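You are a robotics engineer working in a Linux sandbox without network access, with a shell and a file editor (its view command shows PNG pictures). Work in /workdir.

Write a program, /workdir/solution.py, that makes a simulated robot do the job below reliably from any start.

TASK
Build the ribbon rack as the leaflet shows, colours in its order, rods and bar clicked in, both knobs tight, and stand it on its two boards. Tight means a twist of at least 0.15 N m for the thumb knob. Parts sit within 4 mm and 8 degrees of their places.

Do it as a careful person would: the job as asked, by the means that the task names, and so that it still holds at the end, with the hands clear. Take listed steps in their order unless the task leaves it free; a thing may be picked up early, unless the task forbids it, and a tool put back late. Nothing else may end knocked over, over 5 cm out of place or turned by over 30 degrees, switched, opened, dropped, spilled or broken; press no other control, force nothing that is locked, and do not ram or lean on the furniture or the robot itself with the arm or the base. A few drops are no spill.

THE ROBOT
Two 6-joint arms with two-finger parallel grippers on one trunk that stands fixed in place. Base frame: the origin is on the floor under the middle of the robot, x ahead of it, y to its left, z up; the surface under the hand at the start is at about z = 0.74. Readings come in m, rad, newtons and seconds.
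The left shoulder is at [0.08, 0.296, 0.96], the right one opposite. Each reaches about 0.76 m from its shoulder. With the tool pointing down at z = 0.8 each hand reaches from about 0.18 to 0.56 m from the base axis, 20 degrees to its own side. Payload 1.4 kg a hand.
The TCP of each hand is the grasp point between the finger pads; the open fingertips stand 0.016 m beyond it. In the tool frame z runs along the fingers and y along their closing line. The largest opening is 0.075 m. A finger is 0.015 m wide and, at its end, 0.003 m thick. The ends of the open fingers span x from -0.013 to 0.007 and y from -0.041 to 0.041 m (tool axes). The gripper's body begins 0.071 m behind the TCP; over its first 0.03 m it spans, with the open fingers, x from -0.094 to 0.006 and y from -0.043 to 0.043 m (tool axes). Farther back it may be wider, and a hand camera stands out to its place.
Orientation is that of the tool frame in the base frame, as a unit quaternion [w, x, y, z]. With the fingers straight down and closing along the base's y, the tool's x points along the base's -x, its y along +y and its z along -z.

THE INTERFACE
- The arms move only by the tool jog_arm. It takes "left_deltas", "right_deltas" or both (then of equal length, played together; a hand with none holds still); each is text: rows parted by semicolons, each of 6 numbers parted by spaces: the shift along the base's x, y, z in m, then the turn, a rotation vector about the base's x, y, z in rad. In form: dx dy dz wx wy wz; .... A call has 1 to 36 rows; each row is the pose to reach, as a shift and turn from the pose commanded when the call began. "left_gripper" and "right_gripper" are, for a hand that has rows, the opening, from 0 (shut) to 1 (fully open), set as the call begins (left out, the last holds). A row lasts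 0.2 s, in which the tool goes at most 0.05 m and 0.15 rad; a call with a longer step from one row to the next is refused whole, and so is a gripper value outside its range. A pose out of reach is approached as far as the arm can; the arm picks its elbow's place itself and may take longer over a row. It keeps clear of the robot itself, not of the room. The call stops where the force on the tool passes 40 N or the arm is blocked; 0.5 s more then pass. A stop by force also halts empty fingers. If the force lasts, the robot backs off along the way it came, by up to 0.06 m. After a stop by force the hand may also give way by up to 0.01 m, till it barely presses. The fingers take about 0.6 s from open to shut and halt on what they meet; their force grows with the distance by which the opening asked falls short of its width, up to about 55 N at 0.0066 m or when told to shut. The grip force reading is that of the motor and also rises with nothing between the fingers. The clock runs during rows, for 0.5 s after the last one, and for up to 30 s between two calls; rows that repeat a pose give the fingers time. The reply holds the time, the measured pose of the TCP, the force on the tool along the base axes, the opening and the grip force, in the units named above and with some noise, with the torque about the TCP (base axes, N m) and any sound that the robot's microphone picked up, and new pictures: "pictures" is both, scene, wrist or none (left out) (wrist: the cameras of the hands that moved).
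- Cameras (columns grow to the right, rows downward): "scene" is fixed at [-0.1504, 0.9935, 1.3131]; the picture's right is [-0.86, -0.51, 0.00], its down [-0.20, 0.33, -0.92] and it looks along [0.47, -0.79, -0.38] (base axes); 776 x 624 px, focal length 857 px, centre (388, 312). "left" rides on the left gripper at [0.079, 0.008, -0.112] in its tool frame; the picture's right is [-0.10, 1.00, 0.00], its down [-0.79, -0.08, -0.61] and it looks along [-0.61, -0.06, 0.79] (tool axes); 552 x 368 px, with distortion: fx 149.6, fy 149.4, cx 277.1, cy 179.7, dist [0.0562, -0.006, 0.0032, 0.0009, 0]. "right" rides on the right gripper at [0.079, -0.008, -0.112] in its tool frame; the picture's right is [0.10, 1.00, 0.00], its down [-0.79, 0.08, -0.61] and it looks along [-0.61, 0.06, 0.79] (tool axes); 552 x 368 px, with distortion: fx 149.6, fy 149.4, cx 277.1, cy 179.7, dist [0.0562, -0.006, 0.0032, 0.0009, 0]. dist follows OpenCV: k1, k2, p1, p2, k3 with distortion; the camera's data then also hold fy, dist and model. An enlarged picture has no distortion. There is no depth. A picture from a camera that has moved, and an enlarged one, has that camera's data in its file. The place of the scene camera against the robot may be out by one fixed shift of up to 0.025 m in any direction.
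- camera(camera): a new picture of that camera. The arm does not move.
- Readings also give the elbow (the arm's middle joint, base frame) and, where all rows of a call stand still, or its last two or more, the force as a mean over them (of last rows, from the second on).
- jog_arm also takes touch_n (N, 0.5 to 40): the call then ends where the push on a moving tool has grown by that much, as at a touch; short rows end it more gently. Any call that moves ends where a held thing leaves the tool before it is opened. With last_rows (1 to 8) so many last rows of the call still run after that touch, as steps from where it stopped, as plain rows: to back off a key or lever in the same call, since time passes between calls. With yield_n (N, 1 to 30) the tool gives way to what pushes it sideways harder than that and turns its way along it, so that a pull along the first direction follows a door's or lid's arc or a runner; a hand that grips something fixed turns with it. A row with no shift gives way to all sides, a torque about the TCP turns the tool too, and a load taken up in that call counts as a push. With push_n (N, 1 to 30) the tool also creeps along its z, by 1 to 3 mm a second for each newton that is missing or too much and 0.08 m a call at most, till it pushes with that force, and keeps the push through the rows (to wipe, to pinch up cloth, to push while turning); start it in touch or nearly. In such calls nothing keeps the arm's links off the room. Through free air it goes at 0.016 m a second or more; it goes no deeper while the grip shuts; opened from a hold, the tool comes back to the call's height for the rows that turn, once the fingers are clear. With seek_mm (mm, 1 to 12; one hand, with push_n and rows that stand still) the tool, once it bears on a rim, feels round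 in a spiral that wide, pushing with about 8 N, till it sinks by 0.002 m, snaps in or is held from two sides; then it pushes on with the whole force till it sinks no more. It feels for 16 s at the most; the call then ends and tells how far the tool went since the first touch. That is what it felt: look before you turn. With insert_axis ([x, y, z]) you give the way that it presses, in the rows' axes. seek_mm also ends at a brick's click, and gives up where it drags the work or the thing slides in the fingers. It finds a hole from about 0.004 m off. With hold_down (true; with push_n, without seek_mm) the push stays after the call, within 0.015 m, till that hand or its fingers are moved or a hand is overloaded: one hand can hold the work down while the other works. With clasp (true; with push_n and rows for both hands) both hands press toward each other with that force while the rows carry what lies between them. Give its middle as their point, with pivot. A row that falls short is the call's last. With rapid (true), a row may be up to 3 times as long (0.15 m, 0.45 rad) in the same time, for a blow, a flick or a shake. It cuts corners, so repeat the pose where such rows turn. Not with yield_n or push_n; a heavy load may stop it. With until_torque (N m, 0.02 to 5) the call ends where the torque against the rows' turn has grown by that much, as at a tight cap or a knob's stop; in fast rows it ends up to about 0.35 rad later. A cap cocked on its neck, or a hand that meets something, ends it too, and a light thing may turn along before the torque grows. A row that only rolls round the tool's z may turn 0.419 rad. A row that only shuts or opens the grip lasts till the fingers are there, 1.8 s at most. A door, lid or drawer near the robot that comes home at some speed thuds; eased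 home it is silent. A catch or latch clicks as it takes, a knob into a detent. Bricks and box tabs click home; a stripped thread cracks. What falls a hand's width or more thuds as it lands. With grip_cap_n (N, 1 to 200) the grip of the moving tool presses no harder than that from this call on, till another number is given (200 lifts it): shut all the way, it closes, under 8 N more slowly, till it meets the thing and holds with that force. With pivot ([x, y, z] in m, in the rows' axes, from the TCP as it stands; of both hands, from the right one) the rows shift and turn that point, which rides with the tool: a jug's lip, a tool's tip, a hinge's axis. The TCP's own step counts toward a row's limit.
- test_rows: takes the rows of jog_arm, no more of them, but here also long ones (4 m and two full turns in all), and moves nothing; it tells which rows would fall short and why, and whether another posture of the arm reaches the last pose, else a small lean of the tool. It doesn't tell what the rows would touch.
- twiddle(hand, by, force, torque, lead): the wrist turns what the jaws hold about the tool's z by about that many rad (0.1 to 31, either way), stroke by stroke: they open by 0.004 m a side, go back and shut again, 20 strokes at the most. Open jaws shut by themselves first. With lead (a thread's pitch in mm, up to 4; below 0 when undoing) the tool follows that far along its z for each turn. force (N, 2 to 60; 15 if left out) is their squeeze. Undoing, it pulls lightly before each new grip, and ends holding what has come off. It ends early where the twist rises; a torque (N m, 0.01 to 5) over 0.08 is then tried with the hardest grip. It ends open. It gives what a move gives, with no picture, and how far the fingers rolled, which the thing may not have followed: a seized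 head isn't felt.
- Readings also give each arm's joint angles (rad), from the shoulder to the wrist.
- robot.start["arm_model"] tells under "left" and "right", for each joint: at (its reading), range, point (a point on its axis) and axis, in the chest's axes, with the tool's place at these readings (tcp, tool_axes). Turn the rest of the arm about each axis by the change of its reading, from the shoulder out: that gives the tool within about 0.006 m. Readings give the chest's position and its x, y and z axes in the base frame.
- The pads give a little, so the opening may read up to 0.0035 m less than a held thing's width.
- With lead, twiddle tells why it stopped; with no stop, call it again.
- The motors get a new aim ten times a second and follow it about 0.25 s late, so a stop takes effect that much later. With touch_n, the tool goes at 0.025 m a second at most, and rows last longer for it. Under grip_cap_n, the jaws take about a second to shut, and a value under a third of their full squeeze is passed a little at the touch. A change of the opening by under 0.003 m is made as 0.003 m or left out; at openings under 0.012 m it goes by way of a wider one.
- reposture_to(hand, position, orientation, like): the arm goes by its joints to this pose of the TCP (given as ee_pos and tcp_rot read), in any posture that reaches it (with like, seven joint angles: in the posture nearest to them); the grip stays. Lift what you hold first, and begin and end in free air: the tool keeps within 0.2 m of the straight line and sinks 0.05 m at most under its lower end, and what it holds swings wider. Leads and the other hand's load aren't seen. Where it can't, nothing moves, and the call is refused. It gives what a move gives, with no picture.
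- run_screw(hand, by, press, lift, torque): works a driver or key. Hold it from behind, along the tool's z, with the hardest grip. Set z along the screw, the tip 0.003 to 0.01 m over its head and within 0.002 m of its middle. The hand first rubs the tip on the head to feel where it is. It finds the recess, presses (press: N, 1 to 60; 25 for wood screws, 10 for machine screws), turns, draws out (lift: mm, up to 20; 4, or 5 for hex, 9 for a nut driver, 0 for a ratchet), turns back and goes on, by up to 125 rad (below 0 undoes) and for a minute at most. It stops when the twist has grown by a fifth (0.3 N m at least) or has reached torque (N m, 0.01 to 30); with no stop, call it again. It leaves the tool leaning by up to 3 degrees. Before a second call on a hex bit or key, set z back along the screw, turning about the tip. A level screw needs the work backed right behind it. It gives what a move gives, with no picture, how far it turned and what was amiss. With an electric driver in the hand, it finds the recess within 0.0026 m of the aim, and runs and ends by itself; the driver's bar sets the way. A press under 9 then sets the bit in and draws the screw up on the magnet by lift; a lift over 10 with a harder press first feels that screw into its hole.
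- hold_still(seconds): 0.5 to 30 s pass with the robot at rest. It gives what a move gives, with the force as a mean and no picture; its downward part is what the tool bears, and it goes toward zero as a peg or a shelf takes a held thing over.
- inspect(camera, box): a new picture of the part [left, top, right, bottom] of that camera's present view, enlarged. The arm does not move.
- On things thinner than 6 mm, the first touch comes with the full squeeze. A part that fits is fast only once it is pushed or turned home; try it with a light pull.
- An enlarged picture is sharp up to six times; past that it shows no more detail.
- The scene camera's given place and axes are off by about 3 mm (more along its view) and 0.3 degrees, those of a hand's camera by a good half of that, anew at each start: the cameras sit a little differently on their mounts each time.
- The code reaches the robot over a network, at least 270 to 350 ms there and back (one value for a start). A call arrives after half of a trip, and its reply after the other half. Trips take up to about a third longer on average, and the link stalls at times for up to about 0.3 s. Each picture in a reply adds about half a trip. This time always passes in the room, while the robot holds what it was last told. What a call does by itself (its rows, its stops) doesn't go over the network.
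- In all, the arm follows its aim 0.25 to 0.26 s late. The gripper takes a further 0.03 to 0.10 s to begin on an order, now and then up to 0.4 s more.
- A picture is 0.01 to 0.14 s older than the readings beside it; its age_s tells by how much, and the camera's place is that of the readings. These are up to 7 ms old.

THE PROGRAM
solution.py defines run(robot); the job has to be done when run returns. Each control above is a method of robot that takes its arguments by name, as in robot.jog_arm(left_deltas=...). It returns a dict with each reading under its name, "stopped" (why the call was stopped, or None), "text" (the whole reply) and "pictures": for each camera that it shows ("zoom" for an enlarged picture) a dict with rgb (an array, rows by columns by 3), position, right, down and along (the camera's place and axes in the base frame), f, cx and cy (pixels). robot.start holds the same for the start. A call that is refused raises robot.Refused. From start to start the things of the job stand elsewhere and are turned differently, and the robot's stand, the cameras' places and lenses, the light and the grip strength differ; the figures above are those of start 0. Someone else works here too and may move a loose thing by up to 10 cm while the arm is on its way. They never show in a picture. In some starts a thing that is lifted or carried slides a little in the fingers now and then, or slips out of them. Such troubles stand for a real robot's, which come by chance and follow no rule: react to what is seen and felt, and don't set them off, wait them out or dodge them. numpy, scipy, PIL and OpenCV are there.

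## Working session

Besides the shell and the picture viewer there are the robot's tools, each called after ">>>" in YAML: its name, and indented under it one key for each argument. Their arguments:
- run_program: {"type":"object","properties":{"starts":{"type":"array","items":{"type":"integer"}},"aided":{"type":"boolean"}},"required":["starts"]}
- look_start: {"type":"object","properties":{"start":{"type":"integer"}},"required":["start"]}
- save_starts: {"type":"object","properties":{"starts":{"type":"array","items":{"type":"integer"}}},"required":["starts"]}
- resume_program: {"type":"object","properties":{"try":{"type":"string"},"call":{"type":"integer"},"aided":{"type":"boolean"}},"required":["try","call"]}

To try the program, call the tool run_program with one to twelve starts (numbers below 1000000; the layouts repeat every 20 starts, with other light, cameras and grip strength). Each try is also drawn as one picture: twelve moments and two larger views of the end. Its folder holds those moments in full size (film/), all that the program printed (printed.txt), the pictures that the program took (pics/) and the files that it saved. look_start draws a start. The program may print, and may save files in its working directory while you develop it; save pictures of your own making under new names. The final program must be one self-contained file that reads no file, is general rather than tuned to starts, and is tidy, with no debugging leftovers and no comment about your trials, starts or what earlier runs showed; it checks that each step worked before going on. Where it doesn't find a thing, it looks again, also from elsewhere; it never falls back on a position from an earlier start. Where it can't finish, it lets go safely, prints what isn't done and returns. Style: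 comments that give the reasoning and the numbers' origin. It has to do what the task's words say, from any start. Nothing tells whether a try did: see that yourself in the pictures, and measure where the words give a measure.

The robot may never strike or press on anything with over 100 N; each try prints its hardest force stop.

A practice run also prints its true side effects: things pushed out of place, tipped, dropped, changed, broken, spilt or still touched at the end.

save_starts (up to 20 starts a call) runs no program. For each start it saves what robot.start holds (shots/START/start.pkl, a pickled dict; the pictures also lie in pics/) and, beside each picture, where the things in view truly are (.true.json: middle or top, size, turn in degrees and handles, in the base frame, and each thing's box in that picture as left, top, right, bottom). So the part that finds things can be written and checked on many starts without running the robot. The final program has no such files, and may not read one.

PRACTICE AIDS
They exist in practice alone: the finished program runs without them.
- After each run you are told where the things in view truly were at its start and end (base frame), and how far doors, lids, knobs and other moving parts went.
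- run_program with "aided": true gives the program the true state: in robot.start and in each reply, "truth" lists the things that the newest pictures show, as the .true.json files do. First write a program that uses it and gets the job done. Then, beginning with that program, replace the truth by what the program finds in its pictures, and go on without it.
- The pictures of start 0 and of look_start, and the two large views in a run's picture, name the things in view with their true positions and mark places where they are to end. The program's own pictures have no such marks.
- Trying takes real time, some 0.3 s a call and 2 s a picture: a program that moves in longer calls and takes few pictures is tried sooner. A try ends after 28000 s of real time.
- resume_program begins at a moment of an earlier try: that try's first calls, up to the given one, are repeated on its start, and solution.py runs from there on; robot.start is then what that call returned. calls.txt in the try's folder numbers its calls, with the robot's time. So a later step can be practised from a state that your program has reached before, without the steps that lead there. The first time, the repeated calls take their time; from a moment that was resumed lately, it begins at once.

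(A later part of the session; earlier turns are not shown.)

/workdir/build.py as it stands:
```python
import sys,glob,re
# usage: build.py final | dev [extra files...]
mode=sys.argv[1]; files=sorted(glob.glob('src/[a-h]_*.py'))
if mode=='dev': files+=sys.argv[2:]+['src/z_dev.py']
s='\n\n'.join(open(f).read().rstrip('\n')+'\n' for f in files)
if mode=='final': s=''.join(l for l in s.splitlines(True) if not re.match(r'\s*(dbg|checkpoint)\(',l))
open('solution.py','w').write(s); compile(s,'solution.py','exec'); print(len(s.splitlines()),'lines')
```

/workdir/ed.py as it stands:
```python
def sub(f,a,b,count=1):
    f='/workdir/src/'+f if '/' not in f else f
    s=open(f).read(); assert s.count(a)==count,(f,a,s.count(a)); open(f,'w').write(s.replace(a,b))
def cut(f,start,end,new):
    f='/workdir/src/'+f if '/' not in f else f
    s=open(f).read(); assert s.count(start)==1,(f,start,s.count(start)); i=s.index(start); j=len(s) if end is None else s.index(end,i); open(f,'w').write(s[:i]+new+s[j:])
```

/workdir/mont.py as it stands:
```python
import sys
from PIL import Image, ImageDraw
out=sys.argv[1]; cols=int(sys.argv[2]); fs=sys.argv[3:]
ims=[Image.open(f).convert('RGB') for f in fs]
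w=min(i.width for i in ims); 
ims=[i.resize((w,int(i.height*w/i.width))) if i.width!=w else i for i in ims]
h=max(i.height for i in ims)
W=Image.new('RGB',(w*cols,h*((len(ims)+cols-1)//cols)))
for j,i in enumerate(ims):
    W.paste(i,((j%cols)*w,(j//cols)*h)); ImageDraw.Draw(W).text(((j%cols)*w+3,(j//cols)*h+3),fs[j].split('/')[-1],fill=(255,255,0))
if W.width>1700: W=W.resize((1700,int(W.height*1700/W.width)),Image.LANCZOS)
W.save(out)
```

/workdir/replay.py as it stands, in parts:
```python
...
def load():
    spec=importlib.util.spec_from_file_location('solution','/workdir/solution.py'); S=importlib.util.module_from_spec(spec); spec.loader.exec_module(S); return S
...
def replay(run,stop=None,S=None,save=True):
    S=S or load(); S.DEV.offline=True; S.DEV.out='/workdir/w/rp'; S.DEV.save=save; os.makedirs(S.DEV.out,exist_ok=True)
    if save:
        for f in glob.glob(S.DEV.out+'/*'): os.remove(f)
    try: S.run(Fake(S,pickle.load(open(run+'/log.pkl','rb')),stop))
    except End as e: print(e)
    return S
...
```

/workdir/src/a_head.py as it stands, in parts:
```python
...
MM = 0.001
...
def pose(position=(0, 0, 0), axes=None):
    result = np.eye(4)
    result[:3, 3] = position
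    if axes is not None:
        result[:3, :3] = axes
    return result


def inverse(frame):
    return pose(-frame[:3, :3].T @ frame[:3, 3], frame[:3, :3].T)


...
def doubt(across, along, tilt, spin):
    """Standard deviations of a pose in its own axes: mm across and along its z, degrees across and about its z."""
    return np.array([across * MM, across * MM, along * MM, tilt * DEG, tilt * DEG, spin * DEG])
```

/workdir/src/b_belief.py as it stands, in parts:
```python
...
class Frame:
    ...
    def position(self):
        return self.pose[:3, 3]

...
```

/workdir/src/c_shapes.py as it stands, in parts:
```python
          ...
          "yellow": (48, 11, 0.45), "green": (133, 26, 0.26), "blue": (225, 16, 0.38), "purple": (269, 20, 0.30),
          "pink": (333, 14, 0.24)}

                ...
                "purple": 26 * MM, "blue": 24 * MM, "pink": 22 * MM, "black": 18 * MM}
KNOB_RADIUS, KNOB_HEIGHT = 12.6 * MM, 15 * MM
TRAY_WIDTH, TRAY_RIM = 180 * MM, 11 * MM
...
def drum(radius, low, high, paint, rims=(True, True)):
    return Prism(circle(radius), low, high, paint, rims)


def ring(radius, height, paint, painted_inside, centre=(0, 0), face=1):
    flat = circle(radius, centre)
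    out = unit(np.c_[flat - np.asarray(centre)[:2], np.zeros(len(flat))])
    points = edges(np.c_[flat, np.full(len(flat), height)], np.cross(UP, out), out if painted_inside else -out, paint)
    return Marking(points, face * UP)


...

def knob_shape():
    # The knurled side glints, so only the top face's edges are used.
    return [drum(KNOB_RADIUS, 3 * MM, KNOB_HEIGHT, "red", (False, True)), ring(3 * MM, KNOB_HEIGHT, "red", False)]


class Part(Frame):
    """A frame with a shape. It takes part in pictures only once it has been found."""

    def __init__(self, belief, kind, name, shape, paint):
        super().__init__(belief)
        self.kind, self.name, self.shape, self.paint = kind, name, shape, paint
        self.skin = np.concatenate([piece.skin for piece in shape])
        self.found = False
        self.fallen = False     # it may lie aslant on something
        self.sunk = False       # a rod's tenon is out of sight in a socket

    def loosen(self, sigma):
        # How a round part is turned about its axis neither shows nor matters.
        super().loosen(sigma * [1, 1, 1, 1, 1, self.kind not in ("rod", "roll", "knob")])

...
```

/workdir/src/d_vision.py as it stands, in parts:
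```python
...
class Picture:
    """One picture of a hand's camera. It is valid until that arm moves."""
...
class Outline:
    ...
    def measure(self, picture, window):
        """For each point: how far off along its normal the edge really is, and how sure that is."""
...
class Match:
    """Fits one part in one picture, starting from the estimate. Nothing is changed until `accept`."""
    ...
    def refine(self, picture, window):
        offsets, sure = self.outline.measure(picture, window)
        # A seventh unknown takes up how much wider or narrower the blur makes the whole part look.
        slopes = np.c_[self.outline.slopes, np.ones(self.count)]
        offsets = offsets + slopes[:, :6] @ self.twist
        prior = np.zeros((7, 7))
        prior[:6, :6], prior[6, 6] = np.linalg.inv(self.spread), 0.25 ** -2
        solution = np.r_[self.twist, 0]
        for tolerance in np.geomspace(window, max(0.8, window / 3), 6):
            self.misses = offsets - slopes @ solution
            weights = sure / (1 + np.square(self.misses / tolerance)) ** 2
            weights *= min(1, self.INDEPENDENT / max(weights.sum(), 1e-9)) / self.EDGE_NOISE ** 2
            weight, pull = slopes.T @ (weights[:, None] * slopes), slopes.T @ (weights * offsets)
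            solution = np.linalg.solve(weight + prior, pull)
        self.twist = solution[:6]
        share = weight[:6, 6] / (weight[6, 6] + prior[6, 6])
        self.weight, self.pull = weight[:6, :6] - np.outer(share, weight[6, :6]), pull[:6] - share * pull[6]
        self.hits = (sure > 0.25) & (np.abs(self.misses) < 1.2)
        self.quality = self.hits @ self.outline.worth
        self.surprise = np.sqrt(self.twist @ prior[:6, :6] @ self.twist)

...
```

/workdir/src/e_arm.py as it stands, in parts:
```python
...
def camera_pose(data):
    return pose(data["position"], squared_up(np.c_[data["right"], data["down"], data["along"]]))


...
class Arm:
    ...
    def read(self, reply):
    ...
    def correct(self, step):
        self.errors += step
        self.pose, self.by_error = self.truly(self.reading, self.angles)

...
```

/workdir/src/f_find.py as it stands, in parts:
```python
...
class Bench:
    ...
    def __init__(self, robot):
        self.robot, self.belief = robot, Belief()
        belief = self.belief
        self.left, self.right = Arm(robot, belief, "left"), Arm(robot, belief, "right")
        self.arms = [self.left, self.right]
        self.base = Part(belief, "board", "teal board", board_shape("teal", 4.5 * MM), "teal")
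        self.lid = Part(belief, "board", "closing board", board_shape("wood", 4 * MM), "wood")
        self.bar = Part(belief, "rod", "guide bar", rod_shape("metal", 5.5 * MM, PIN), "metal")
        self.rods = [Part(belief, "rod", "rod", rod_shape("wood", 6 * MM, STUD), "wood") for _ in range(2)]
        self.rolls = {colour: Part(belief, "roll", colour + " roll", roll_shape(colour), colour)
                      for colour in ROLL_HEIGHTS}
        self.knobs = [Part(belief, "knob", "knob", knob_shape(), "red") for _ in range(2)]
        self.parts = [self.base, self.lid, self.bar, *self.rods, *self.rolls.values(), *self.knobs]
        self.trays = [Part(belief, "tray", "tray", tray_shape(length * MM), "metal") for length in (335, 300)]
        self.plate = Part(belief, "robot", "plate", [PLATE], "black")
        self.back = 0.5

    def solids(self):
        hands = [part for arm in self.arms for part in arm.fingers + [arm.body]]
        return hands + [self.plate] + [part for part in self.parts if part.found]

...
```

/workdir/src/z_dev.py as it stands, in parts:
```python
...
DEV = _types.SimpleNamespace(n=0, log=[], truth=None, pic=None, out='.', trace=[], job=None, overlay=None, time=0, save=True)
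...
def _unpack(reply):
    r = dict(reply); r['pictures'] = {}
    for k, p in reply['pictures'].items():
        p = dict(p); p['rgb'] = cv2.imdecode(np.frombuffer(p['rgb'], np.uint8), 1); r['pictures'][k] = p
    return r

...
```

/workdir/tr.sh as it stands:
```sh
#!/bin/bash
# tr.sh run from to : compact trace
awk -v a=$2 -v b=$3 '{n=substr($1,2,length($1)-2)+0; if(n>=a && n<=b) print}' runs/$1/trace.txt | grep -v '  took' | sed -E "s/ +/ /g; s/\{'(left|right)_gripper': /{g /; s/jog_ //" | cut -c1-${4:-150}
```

View /workdir/w/m.png

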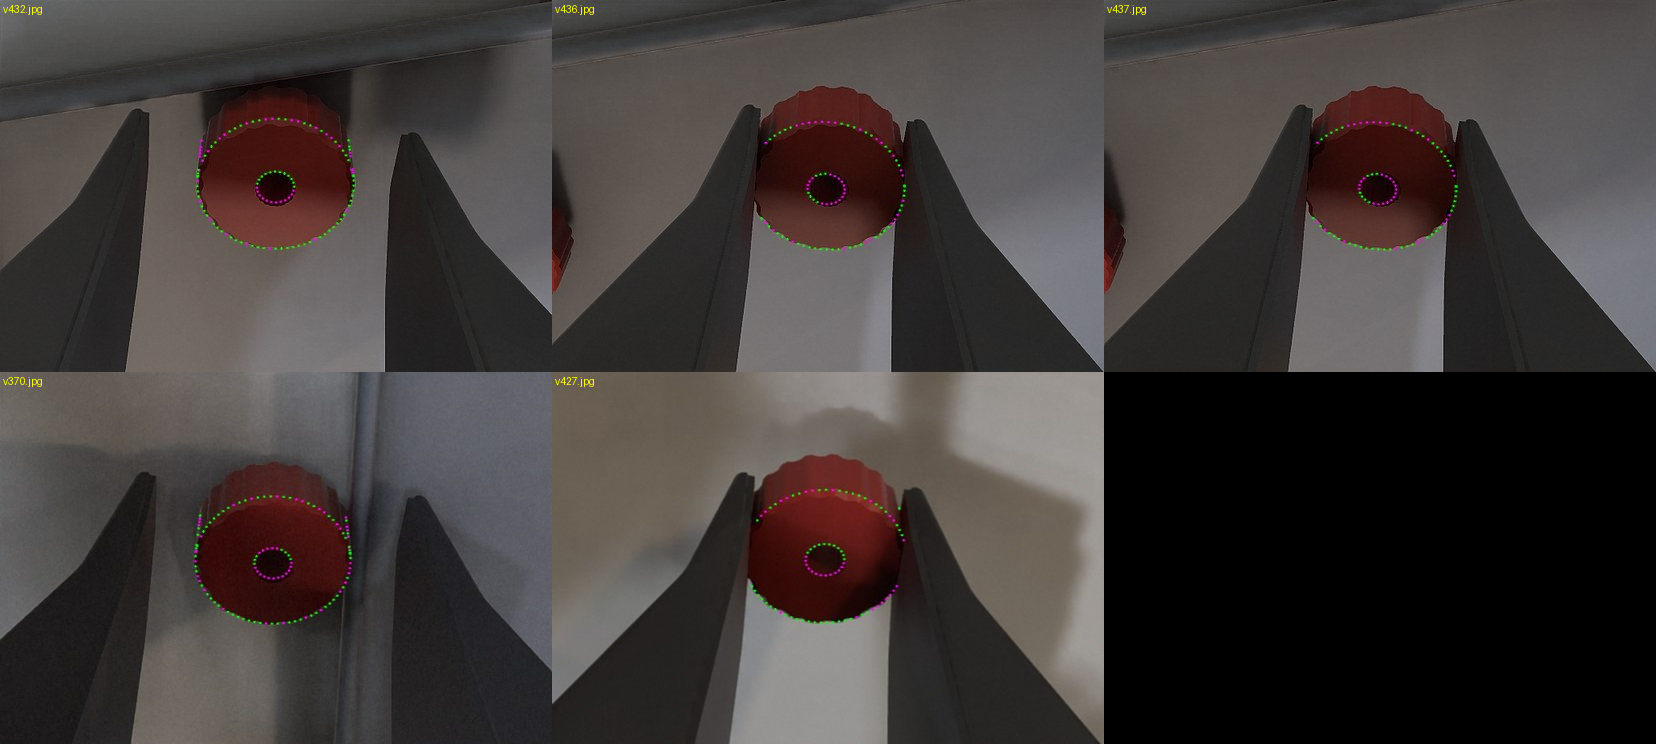

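```bash
cd /workdir && cat > w/t7.py <<'EOF'
import sys,pickle; sys.path.insert(0,'/workdir')
import replay, numpy as np, cv2
S=replay.load()
ims=[]
for run,i in (('018_start0',436),('018_start6',427),('018_start4',367),('018_start4',370)):
    log=pickle.load(open(f'/workdir/runs/{run}/log.pkl','rb'))
    rgb=S._unpack(log[i][2])['pictures']['zoom']['rgb']
    c=rgb[60:300,156:396].astype(float)/255
    print(run,i,'hsv mid',cv2.cvtColor((rgb[150:160,230:240]/255).astype(np.float32),cv2.COLOR_RGB2HSV).mean((0,1)), 'hole', cv2.cvtColor((rgb[184:190,272:278]/255).astype(np.float32),cv2.COLOR_RGB2HSV).mean((0,1)), 'white',np.percentile(rgb.max(2),90)/255)
    ims.append(cv2.resize((np.clip(c*1.8,0,1)**0.7*255).astype(np.uint8),None,fx=3,fy=3,interpolation=cv2.INTER_CUBIC))
cv2.imwrite('w/m.png',np.vstack([np.hstack(ims[:2]),np.hstack(ims[2:])])[...,::-1])
EOF
python w/t7.py
```

```text
018_start0 436 hsv mid [5.08 0.82 0.2 ] hole [2.69 0.85 0.09] white 0.47843137254901963
018_start6 427 hsv mid [4.55 0.82 0.31] hole [7.67 0.67 0.13] white 0.611764705882353
018_start4 367 hsv mid [3.9  0.73 0.37] hole [7.88 0.6  0.13] white 0.5137254901960784
018_start4 370 hsv mid [3.43 0.84 0.23] hole [63.77  0.72  0.08] white 0.42745098039215684
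```

View /workdir/w/m.png

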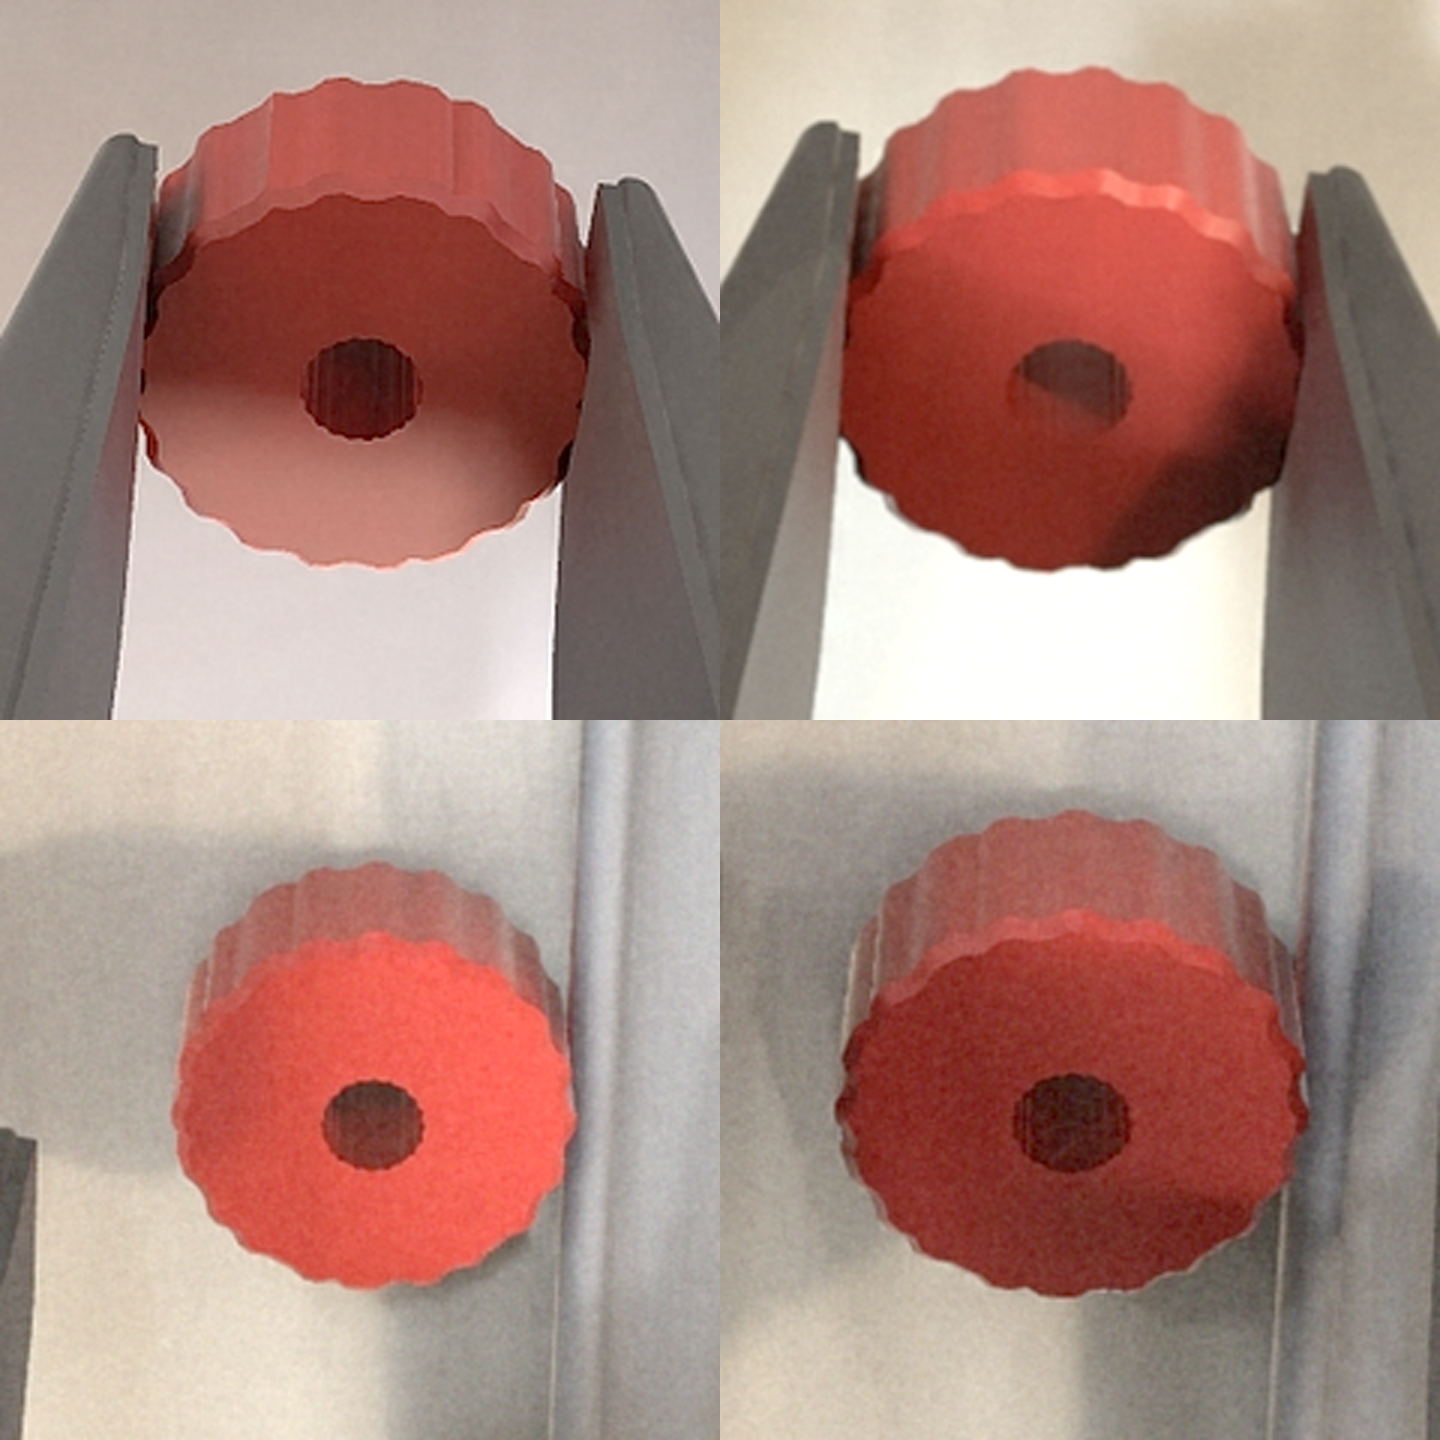

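```bash
cd /workdir && cat > w/e2.py <<'EOF'
import sys; sys.path.insert(0,'/workdir')
from ed import *
cut('c_shapes.py','''def knob_shape():''','''class Part(Frame)''','''def knob_shape():
    return [drum(KNOB_RADIUS, KNOB_FOOT, KNOB_HEIGHT - 0.8 * MM, "knob"), ring(3.3 * MM, KNOB_HEIGHT, "knob", False)]


''')
sub('c_shapes.py','''KNOB_RADIUS, KNOB_HEIGHT = 12.6 * MM, 15 * MM''','''KNOB_RADIUS, KNOB_FOOT, KNOB_HEIGHT = 12.5 * MM, 3 * MM, 15 * MM''')
sub('c_shapes.py','''"pink": (333, 14, 0.24)}''','''"pink": (333, 14, 0.24), "knob": (2, 13, 0.24)}''')
sub('c_shapes.py','''        self.found = False
        self.fallen''','''        self.rough = 0.3 * MM if kind == "knob" else 0     # a knob's flutes stray this far from its outline
        self.found = False
        self.fallen''')
sub('f_find.py','''knob_shape(), "red")''','''knob_shape(), "knob")''')
sub('d_vision.py','''        offsets, sure = self.outline.measure(picture, window)
''','''        rough = self.part.rough * np.linalg.norm(self.outline.slopes[:, :3], axis=1).max()
        offsets, sure = self.outline.measure(picture, window + rough)
''')
sub('d_vision.py','''max(0.8, window / 3), 6):''','''max(0.8, window / 3), 6) + 2 * rough:''')
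sub('d_vision.py','''/ self.EDGE_NOISE ** 2''','''/ (self.EDGE_NOISE + rough / 2) ** 2''')
sub('d_vision.py','''(np.abs(self.misses) < 1.2)''','''(np.abs(self.misses) < 1.2 + rough)''')
EOF
python w/e2.py; python build.py dev w/x_knob1.py; cat > w/t8.py <<'EOF'
# fit the knob's dimensions on logged pictures
import sys,pickle,glob,copy; sys.path.insert(0,'/workdir')
import replay, numpy as np, cv2
S=replay.load(); MM=1e-3
cases=[]
for run,idx in (('018_start0',(429,432)),('018_start6',(419,421)),('018_start4',(367,370))):
    log=pickle.load(open(f'/workdir/runs/{run}/log.pkl','rb'))
    for i in idx:
        job,_,_=pickle.load(open(glob.glob(f'/workdir/runs/{run}/ck*_end.pkl')[0],'rb'))
        while log[i][0]!='inspect': i-=1
        j=i
        while 'left_ee_pos' not in log[j][2]: j-=1
        a=job.right; a.read(log[j][2]); d=S._unpack(log[i][2])['pictures']['zoom']
        a.reading=S.camera_pose(d)@S.inverse(a.mount); a.correct(0)
        k=min(job.knobs,key=lambda k:k.position[0]); k.loosen(S.doubt(3,3,0.3,0)); k.rough=.3*MM; k.paint='knob'
        cases.append((job,k,S.Picture(d,a.camera,a.gains)))
def go(R,lo,hi,r,show=False):
    out=[];ims=[]
    for job,k,pic in cases:
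        k.shape=[S.drum(R*MM,lo*MM,hi*MM,'knob'),S.ring(r*MM,15*MM,'knob',False)]
        S.DEV.overlay=None
        m=S.Match(pic,k,[p for p in job.solids()]); out.append((m.quality,np.sqrt(np.mean(m.misses[m.hits]**2)),m.pose[2,3]*1e3)); ims.append(S.DEV.overlay)
    out=np.array(out); print(R,lo,hi,r,'q',out[:,0].round(2),'rms %.2f'%out[:,1].mean(),'z',out[:,2].round(1))
    if show: cv2.imwrite('w/m.png',np.vstack([np.hstack(ims[:3]),np.hstack(ims[3:])])[...,::-1])
for lo in (0,1,2,3,4,5): go(12.5,lo,14.2,3.3)
for hi in (13.5,14,14.5,15): go(12.5,3,hi,3.3)
for r in (3.1,3.2,3.4,3.5): go(12.5,3,14.2,r)
go(12.5,3,14.2,3.3,True)
EOF
python w/t8.py
```

```text
1666 lines
12.5 0 14.2 3.3 q [0.87 0.87 0.85 0.81 0.81 0.79] rms 1.02 z [747.7 746.6 743.3 741.7 742.8 741.8]
12.5 1 14.2 3.3 q [0.84 0.86 0.89 0.83 0.93 0.92] rms 1.16 z [746.6 747.2 742.7 741.5 741.3 738.5]
12.5 2 14.2 3.3 q [0.94 0.89 0.96 0.92 0.99 0.96] rms 1.23 z [746.2 746.1 742.6 741.1 741.8 740.4]
12.5 3 14.2 3.3 q [1.   1.   0.98 0.99 1.   1.  ] rms 1.08 z [746.9 746.2 743.5 741.6 742.6 741.5]
12.5 4 14.2 3.3 q [1.   1.   1.   0.99 1.   0.99] rms 0.96 z [747.7 747.  744.5 742.4 743.6 742.5]
12.5 5 14.2 3.3 q [1.   1.   0.99 0.98 1.   0.99] rms 1.13 z [748.5 747.7 745.4 743.4 744.5 743.8]
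12.5 3 13.5 3.3 q [1.   1.   0.99 0.98 1.   1.  ] rms 1.13 z [748.1 747.2 744.8 742.8 743.8 742.8]
12.5 3 14 3.3 q [1.   1.   0.99 0.97 1.   1.  ] rms 1.06 z [747.2 746.5 743.8 742.  743.  741.8]
12.5 3 14.5 3.3 q [1.   0.99 0.98 0.99 1.   1.  ] rms 1.18 z [746.3 745.7 742.9 741.1 742.1 741. ]
12.5 3 15 3.3 q [0.98 0.95 0.99 0.96 1.   0.98] rms 1.38 z [744.5 744.9 742.1 740.4 741.3 739.8]
12.5 3 14.2 3.1 q [1.   1.   0.98 0.99 1.   1.  ] rms 1.14 z [747.2 746.4 743.8 741.8 743.  741.7]
12.5 3 14.2 3.2 q [1.   1.   0.97 0.99 1.   1.  ] rms 1.10 z [747.1 746.4 743.8 741.7 742.8 741.6]
12.5 3 14.2 3.4 q [1.   1.   0.98 0.99 1.   1.  ] rms 1.11 z [746.8 746.1 743.3 741.5 742.5 741.4]
12.5 3 14.2 3.5 q [1.   1.   0.99 0.99 1.   1.  ] rms 1.18 z [746.7 746.  743.2 741.4 742.4 741.3]
12.5 3 14.2 3.3 q [1.   1.   0.98 0.99 1.   1.  ] rms 1.08 z [746.9 746.2 743.5 741.6 742.6 741.5]
```

View /workdir/w/m.png

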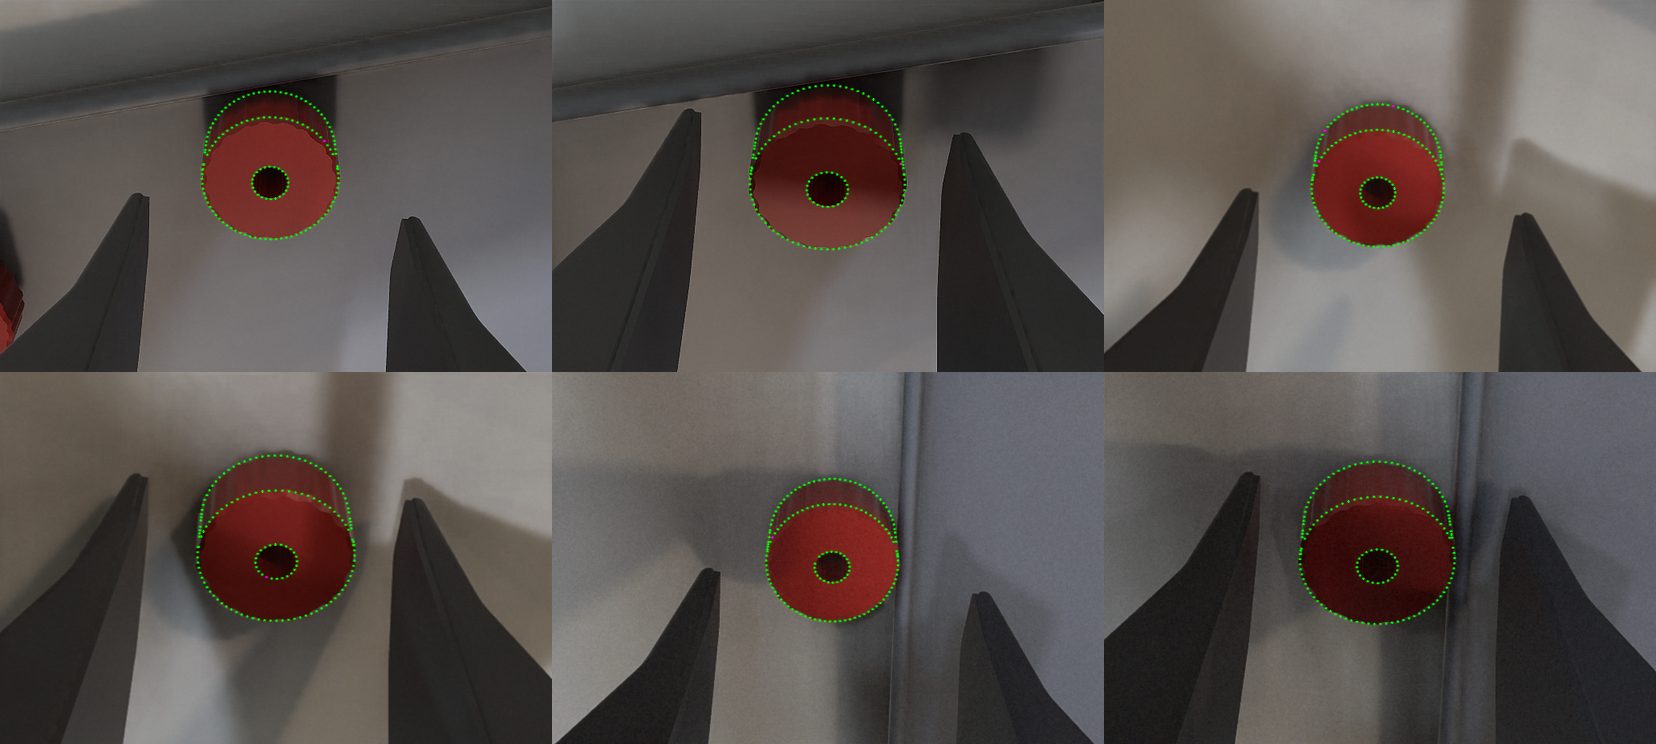

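```bash
cd /workdir && sed -i 's/KNOB_RADIUS, KNOB_FOOT, KNOB_HEIGHT = 12.5 \* MM, 3 \* MM/KNOB_RADIUS, KNOB_FOOT, KNOB_HEIGHT = 12.7 * MM, 4 * MM/' src/c_shapes.py; grep -a "=====\|MISHAP" runs/018_start0/trace.txt | head -8; grep -a "feel" runs/018_start*/trace.txt | cut -c10-100 | head -70
```

```text
[0] ===== finding_the_parts t 0 cpu 0
[22] ===== laying_the_teal_board t 5 cpu 3
[41] ===== clicking_the_guide_bar_into_the_bar_hole t 69 cpu 4
[78] ===== clicking_the_rod_into_the_middle_hole t 170 cpu 6
[139] MISHAP the rod did not find its hole
[162] ===== clicking_the_rod_into_the_far_hole t 348 cpu 11
[194] ===== putting_on_the_purple_roll t 432 cpu 15
[221] ===== putting_on_the_red_roll t 506 cpu 20
start0/trace.txt:[67] feel [0. 0.] [0. 0.] [0.44 0.46 3.59]
start0/trace.txt:[70] feel [0. 0.] [0.26 0.28] [-0.29  0.14  0.25]
start0/trace.txt:[96] feel [0. 0.] [0. 0.] [1.95 1.94 4.98]
start0/trace.txt:[99] feel [0. 0.] [1.17 1.16] [ 0.62 -0.03  5.28]
start0/trace.txt:[102] feel [1.5 0. ] [1.54 1.15] [1.85 0.97 5.57]
start0/trace.txt:[105] feel [-1.15  0.96] [1.75 1.73] [-0.45  0.58  5.3 ]
start0/trace.txt:[108] feel [ 0.26 -1.48] [2.17 1.5 ] [-0.9  -0.21  5.28]
start0/trace.txt:[111] feel [0.75 1.3 ] [1.47 2.26] [1.7  1.24 4.92]
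start0/trace.txt:[114] feel [-1.41 -0.51] [2.05 2.23] [-0.53 -0.8   5.1 ]
start0/trace.txt:[117] feel [ 1.41 -0.51] [2.57 2.05] [ 0.27 -1.26  5.03]
start0/trace.txt:[120] feel [3. 0.] [1.89 1.61] [2.96 0.6  4.91]
start0/trace.txt:[123] feel [-2.3   1.93] [1.86 1.96] [-0.66  1.69  4.97]
start0/trace.txt:[126] feel [ 0.52 -2.95] [2.85 1.82] [-1.84 -2.6   5.14]
start0/trace.txt:[129] feel [1.5 2.6] [1.43 2.03] [2.42 2.08 4.63]
start0/trace.txt:[132] feel [-2.82 -1.03] [1.98 1.73] [-1.77 -0.27  4.5 ]
start0/trace.txt:[135] feel [ 2.82 -1.03] [2.61 2.18] [ 1.71 -1.98  4.78]
start0/trace.txt:[151] feel [0. 0.] [0. 0.] [1.57 1.45 4.17]
start0/trace.txt:[154] feel [0. 0.] [0.94 0.87] [ 0.55 -0.14  1.02]
start0/trace.txt:[183] feel [0. 0.] [0. 0.] [0.51 0.24 4.39]
start0/trace.txt:[186] feel [0. 0.] [0.31 0.14] [0.01 0.08 0.87]
start0/trace.txt:[420] feel [0. 0.] [0. 0.] [ 0.73 -0.23  0.66]
start0/trace.txt:[421] feel [0. 0.] [0. 0.] [ 0.22  0.28 -0.21]
start4/trace.txt:[62] feel [0. 0.] [0. 0.] [0.49 0.4  4.53]
start4/trace.txt:[65] feel [0. 0.] [0.29 0.24] [-0.2  -0.71 -1.44]
start4/trace.txt:[94] feel [0. 0.] [0. 0.] [1.59 2.12 5.42]
start4/trace.txt:[97] feel [0. 0.] [0.96 1.27] [ 0.29 -0.24  0.3 ]
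start4/trace.txt:[124] feel [0. 0.] [0. 0.] [1.29 1.17 5.02]
start4/trace.txt:[127] feel [0. 0.] [0.78 0.7 ] [-0.38 -1.23  1.6 ]
start4/trace.txt:[355] feel [0. 0.] [0. 0.] [0.87 0.91 0.27]
start4/trace.txt:[356] feel [0. 0.] [0. 0.] [-0.5   0.41  2.16]
start4/trace.txt:[359] feel [0. 0.] [-0.3   0.25] [-0.46  0.4   1.67]
start6/trace.txt:[63] feel [0. 0.] [0. 0.] [0.85 0.89 4.38]
start6/trace.txt:[66] feel [0. 0.] [0.51 0.54] [-0.8  -0.16  0.46]
start6/trace.txt:[94] feel [0. 0.] [0. 0.] [2.25 2.17 5.35]
start6/trace.txt:[97] feel [0. 0.] [1.35 1.3 ] [-0.51 -0.83  1.66]
start6/trace.txt:[124] feel [0. 0.] [0. 0.] [0.48 0.86 4.45]
start6/trace.txt:[127] feel [0. 0.] [0.29 0.51] [ 0.18 -0.84  0.57]
start6/trace.txt:[406] feel [0. 0.] [0. 0.] [-0.25  0.45 -0.26]
start6/trace.txt:[407] feel [0. 0.] [0. 0.] [0.56 0.58 5.06]
start6/trace.txt:[410] feel [0. 0.] [0.34 0.35] [-0.1  -0.06 -0.44]
```

```bash
cd /workdir && grep -a "=====\|MISHAP\|roll at" runs/018_start6/trace.txt | cut -c1-100
```

```text
[0] ===== finding_the_parts t 0 cpu 0
[23] ===== laying_the_teal_board t 5 cpu 3
[40] ===== clicking_the_guide_bar_into_the_bar_hole t 62 cpu 4
[74] ===== clicking_the_rod_into_the_middle_hole t 149 cpu 6
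[105] ===== clicking_the_rod_into_the_far_hole t 227 cpu 8
[134] ===== putting_on_the_purple_roll t 296 cpu 11
[156] roll at [-0.47  0.42 38.24] wanted 36.00000000000003
[161] ===== putting_on_the_red_roll t 367 cpu 14
[180] roll at [-0.12 -0.4  89.5 ] wanted 36.00000000000003
[182] MISHAP the red roll did not go onto its rod
[194] roll at [-0.49  0.16 38.79] wanted 36.00000000000003
[199] ===== putting_on_the_blue_roll t 454 cpu 20
[218] roll at [-0.81 -0.55 28.01] wanted 26.000000000000004
[223] ===== putting_on_the_orange_roll t 511 cpu 25
[242] roll at [-0.01  0.2  39.55] wanted 38.00000000000002
[247] ===== putting_on_the_pink_roll t 568 cpu 28
[266] roll at [-0.03  0.15 52.18] wanted 50.0
[271] ===== putting_on_the_yellow_roll t 623 cpu 31
[294] roll at [ 0.61 -0.66 43.21] wanted 40.0
[299] ===== putting_on_the_black_roll t 693 cpu 33
[318] roll at [ 0.85 -0.04 90.31] wanted 72.00000000000001
[320] MISHAP the black roll did not go onto its rod
[331] roll at [-1.58  0.06 90.51] wanted 72.00000000000001
[333] MISHAP the black roll did not go onto its rod
[344] roll at [-0.61  0.06 73.4 ] wanted 72.00000000000001
[349] ===== putting_on_the_green_roll t 801 cpu 39
[369] roll at [ 0.35 -0.07 66.18] wanted 64.0
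[374] ===== putting_on_the_closing_board t 859 cpu 43
[382] MISHAP the closing board is not in the fingers
[416] ===== end t 958 cpu 49
```

```bash
cd /workdir && ./tr.sh 018_start0 85 106 150; echo ...; ./tr.sh 018_start0 135 154 150; python mont.py w/m.png 3 runs/018_start0/v{091,094,097,100,136,141}.jpg 2>&1 | tail -1; ls runs/018_start0/v09* runs/018_start0/v14*
```

```text
[85] ~ r 7r [ 0.5 0.5 24.5] 0.1° -> [ 526.8 -187.1 840.9] F [ 0. -0. -0.] w 10.8 t195 
[86] match rod q 0.87 n 100 s 0.6 mm [ 0. 0.8 -0. ] deg [0.3 0.3 0. ] f 386
[87] ~ r 31r [-220. 168.1 -3.7] 82.0° -> [306.9 -20.2 840.6] F [ 0. 1. -0.] w 10.8 t203 
[88] match rod q 0.88 n 98 s 0.3 mm [ 0.1 -0. 0.2] deg [ 0.1 -0.1 -0. ] f 386
[89] match teal board q 0.91 n 423 s 1.3 mm [0.6 0.8 0. ] deg [-0.1 0.1 -0.2] f 831
[90] match teal board q 0.89 n 526 s 0.8 mm [-0. -0.1 -0.1] deg [0.1 0.2 0.1] f 364
[91] match rod q 0.80 n 63 s 4.4 mm [ 0.2 0.8 -1.1] deg [-0.7 -0.5 -0. ] f 537
[91] match teal board q 0.93 n 269 s 0.7 mm [-0. -0. 0.1] deg [-0. 0. -0.] f 537
[92] ~ r 14r [ 1.2 -0.8 -10.6] 1.1° {'touch_n': 4} -> [307.8 -20.4 830.2] F [ 0. -0. 0.] w 10.8 t210 
[93] match rod q 0.94 n 85 s 0.5 mm [-0. -0. 0.1] deg [ 0. 0. -0.] f 294
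[93] match teal board q 0.84 n 430 s 0.7 mm [-0. 0.3 -0.2] deg [ 0. -0.1 0.1] f 294
[94] match rod q 0.88 n 53 s 2.5 mm [ 0.2 0.6 -0.6] deg [-0.3 0. -0. ] f 540
[94] match teal board q 0.93 n 277 s 0.6 mm [-0.1 -0. 0. ] deg [-0. 0. -0.] f 540
[95] match rod q 0.90 n 80 s 0.6 mm [ 0. -0.1 0.1] deg [ 0. 0. -0.] f 294
[95] match teal board q 0.81 n 424 s 1.1 mm [ 0.1 0.1 -0.2] deg [-0. -0. 0.] f 294
[96] ~ r 13r [-0.1 -0.5 -8.9] 0.4° -> [309.9 -18.9 826.1] F [ 0. -1. 3.] w 10.8 t215 
[96] feel [0. 0.] [0. 0.] [1.95 1.94 4.98]
[97] match rod q 0.75 n 107 s 2.5 mm [-0.1 1. -0.1] deg [ 0.4 -0.3 -0. ] f 874
[97] match teal board q 0.86 n 395 s 9.5 mm [ 1. 0.6 -0.6] deg [-0.1 0.1 -0.1] f 874
[98] ~ r 4r [-0.8 -1.5 8.1] 0.4° -> [306.9 -23.2 827.2] F [-1. -0. -0.] w 10.8 t218 
[99] ~ r 12r [-0.1 -0. -8. ] 0.0° -> [308.8 -21.2 826.5] F [-0. -2. 2.] w 10.8 t221 
[99] feel [0. 0.] [1.17 1.16] [ 0.62 -0.03 5.28]
[100] match rod q 0.90 n 108 s 1.1 mm [-0.4 0.6 0.2] deg [ 0.2 -0. -0. ] f 884
[100] match teal board q 0.76 n 391 s 9.6 mm [ 1. 0.6 -0.7] deg [-0.1 0.1 -0.1] f 884
[101] ~ r 4r [ 0.1 -0.2 7.8] 0.1° -> [307. -23. 828.2] F [-1. 1. -0.] w 10.8 t223 
[102] ~ r 13r [ 1.3 0. -8. ] 0.0° -> [310.3 -20.3 826.6] F [-0. -2. 2.] w 10.8 t227 
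[102] feel [1.5 0. ] [1.54 1.15] [1.85 0.97 5.57]
[103] match rod q 0.88 n 89 s 3.2 mm [ 0.5 -1.1 -0.5] deg [-0.1 -0.5 -0.1] f 874
[103] match teal board q 0.69 n 389 s 14.5 mm [ 1.4 0.7 -1.2] deg [-0.1 0.2 -0.2] f 874
[104] ~ r 4r [-0.2 0.6 8.4] 0.4° -> [308.9 -21.9 829.1] F [ 0. -0. -0.] w 10.8 t229 
[105] ~ r 13r [-2.7 0.9 -8. ] 0.1° -> [307.9 -19.8 826.7] F [-1. -1. 4.] w 10.8 t233 
[105] feel [-1.15 0.96] [1.75 1.73] [-0.45 0.58 5.3 ]
[106] match rod q 0.92 n 86 s 1.7 mm [ 0. -0.1 -0.2] deg [ 0. -0.3 -0.1] f 874
[106] match teal board q 0.67 n 388 s 15.8 mm [ 1.5 0.8 -1.4] deg [-0.1 0.2 -0.2] f 874
...
[135] ~ r 13r [ 5.4 -0.4 -8.1] 0.0° -> [310.1 -20.4 826.8] F [-1. -1. 2.] w 10.8 t292 
[135] feel [ 2.82 -1.03] [2.61 2.18] [ 1.71 -1.98 4.78]
[136] match rod q 0.79 n 108 s 2.5 mm [-0.9 -0.5 -0.5] deg [-0.2 0.4 -0.1] f 874
[136] match teal board q 0.14 n 398 s 11.0 mm [ 1. -0.5 0.1] deg [0.2 0.7 0. ] f 874
[137] ~ r 4r [1.2 0.8 8.3] 0.4° -> [309.2 -22. 827.3] F [-0. 0. -1.] w 10.8 t294 
[138] ~ r 4r [-0.6 -1.4 -3.2] 0.5° -> [309.5 -21.8 827.5] F [-1. -1. -0.] w 10.8 t296 
[139] ~ r 5r [ 0.4 0.4 15. ] 0.2° -> [308.8 -22. 839.4] F [-0. 1. -0.] w 10.8 t298 
[139] MISHAP the rod did not find its hole
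[140] ~ r 20r [-0.7 3.2 -0.3] 0.4° -> [309. -18.4 841.5] F [-1. 0. -0.] w 10.8 t303 
[141] match rod q 0.84 n 112 s 2.5 mm [-0.3 -1.4 -1.2] deg [-1. 0.3 -0. ] f 388
[142] match teal board q 0.12 n 419 s 7.2 mm [ 0.9 -0.3 -0. ] deg [0.1 0.3 0.1] f 840
[143] match teal board q 0.92 n 370 s 4.2 mm [ 6. 11. -0.] deg [-0.1 0.2 -0.6] f 734
[144] match teal board q 0.90 n 506 s 2.2 mm [-0.3 -1.9 -1. ] deg [-0. -0.2 0.2] f 390
[145] match rod q 0.95 n 53 s 1.8 mm [ 0.1 -0.2 0.1] deg [ 1. -0.3 -0. ] f 537
[145] match teal board q 0.96 n 278 s 0.5 mm [-0. 0.1 0.1] deg [-0. 0. -0.] f 537
[146] ~ r 14r [ 6.1 10.5 -10.6] 0.3° {'touch_n': 4} -> [314.6 -8.2 831. ] F [ 1. 1. -0.] w 10.8 t311 
[147] match rod q 0.90 n 88 s 0.8 mm [-0.1 -0.1 -0. ] deg [-0. 0.1 -0. ] f 295
[147] match teal board q 0.84 n 433 s 0.9 mm [-0.3 0. -0.2] deg [ 0. -0.1 0.1] f 295
[148] match rod q 0.95 n 52 s 2.2 mm [ 0.1 -0.3 0.4] deg [ 0.4 -0.2 -0. ] f 537
[148] match teal board q 0.96 n 270 s 0.7 mm [0. 0.1 0.1] deg [-0. 0.1 -0. ] f 537
[149] ~ r 14r [ 0.1 0.8 -0.3] 0.2° {'touch_n': 4} -> [315.1 -7.1 830.4] F [-0. 1. -0.] w 10.8 t316 
[150] match rod q 0.90 n 87 s 0.8 mm [-0.1 -0. -0. ] deg [-0. 0.1 -0. ] f 292
[150] match teal board q 0.83 n 427 s 1.0 mm [-0.2 0.2 0.1] deg [ 0. -0.1 -0. ] f 292
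[151] ~ r 13r [-0.4 0. -8.6] 0.1° -> [316.3 -5.7 826. ] F [-0. -1. 1.] w 10.8 t320 
[151] feel [0. 0.] [0. 0.] [1.57 1.45 4.17]
[152] match rod q 0.82 n 110 s 1.4 mm [-0.3 0.2 -0.5] deg [-0.1 0.2 -0. ] f 866
[152] match teal board q 0.89 n 395 s 4.9 mm [ 0.5 0.4 -0.3] deg [-0.1 0.1 -0.1] f 866
[153] ~ r 4r [-0.5 -0.9 8.3] 0.1° -> [313.9 -8.8 828.4] F [-1. 1. 0.] w 10.8 t323 
[154] ~ r 12r [-0. -0.1 -8. ] 0.0° -> [315.6 -7.4 823.2] F [ 0. 0. -0.] w 10.8 t326 
[154] feel [0. 0.] [0.94 0.87] [ 0.55 -0.14 1.02]
runs/018_start0/v090.jpg
runs/018_start0/v091.jpg
runs/018_start0/v093.jpg
runs/018_start0/v094.jpg
runs/018_start0/v095.jpg
runs/018_start0/v097.jpg
runs/018_start0/v141.jpg
runs/018_start0/v142.jpg
runs/018_start0/v143.jpg
runs/018_start0/v144.jpg
runs/018_start0/v145.jpg
runs/018_start0/v147.jpg
runs/018_start0/v148.jpg
```

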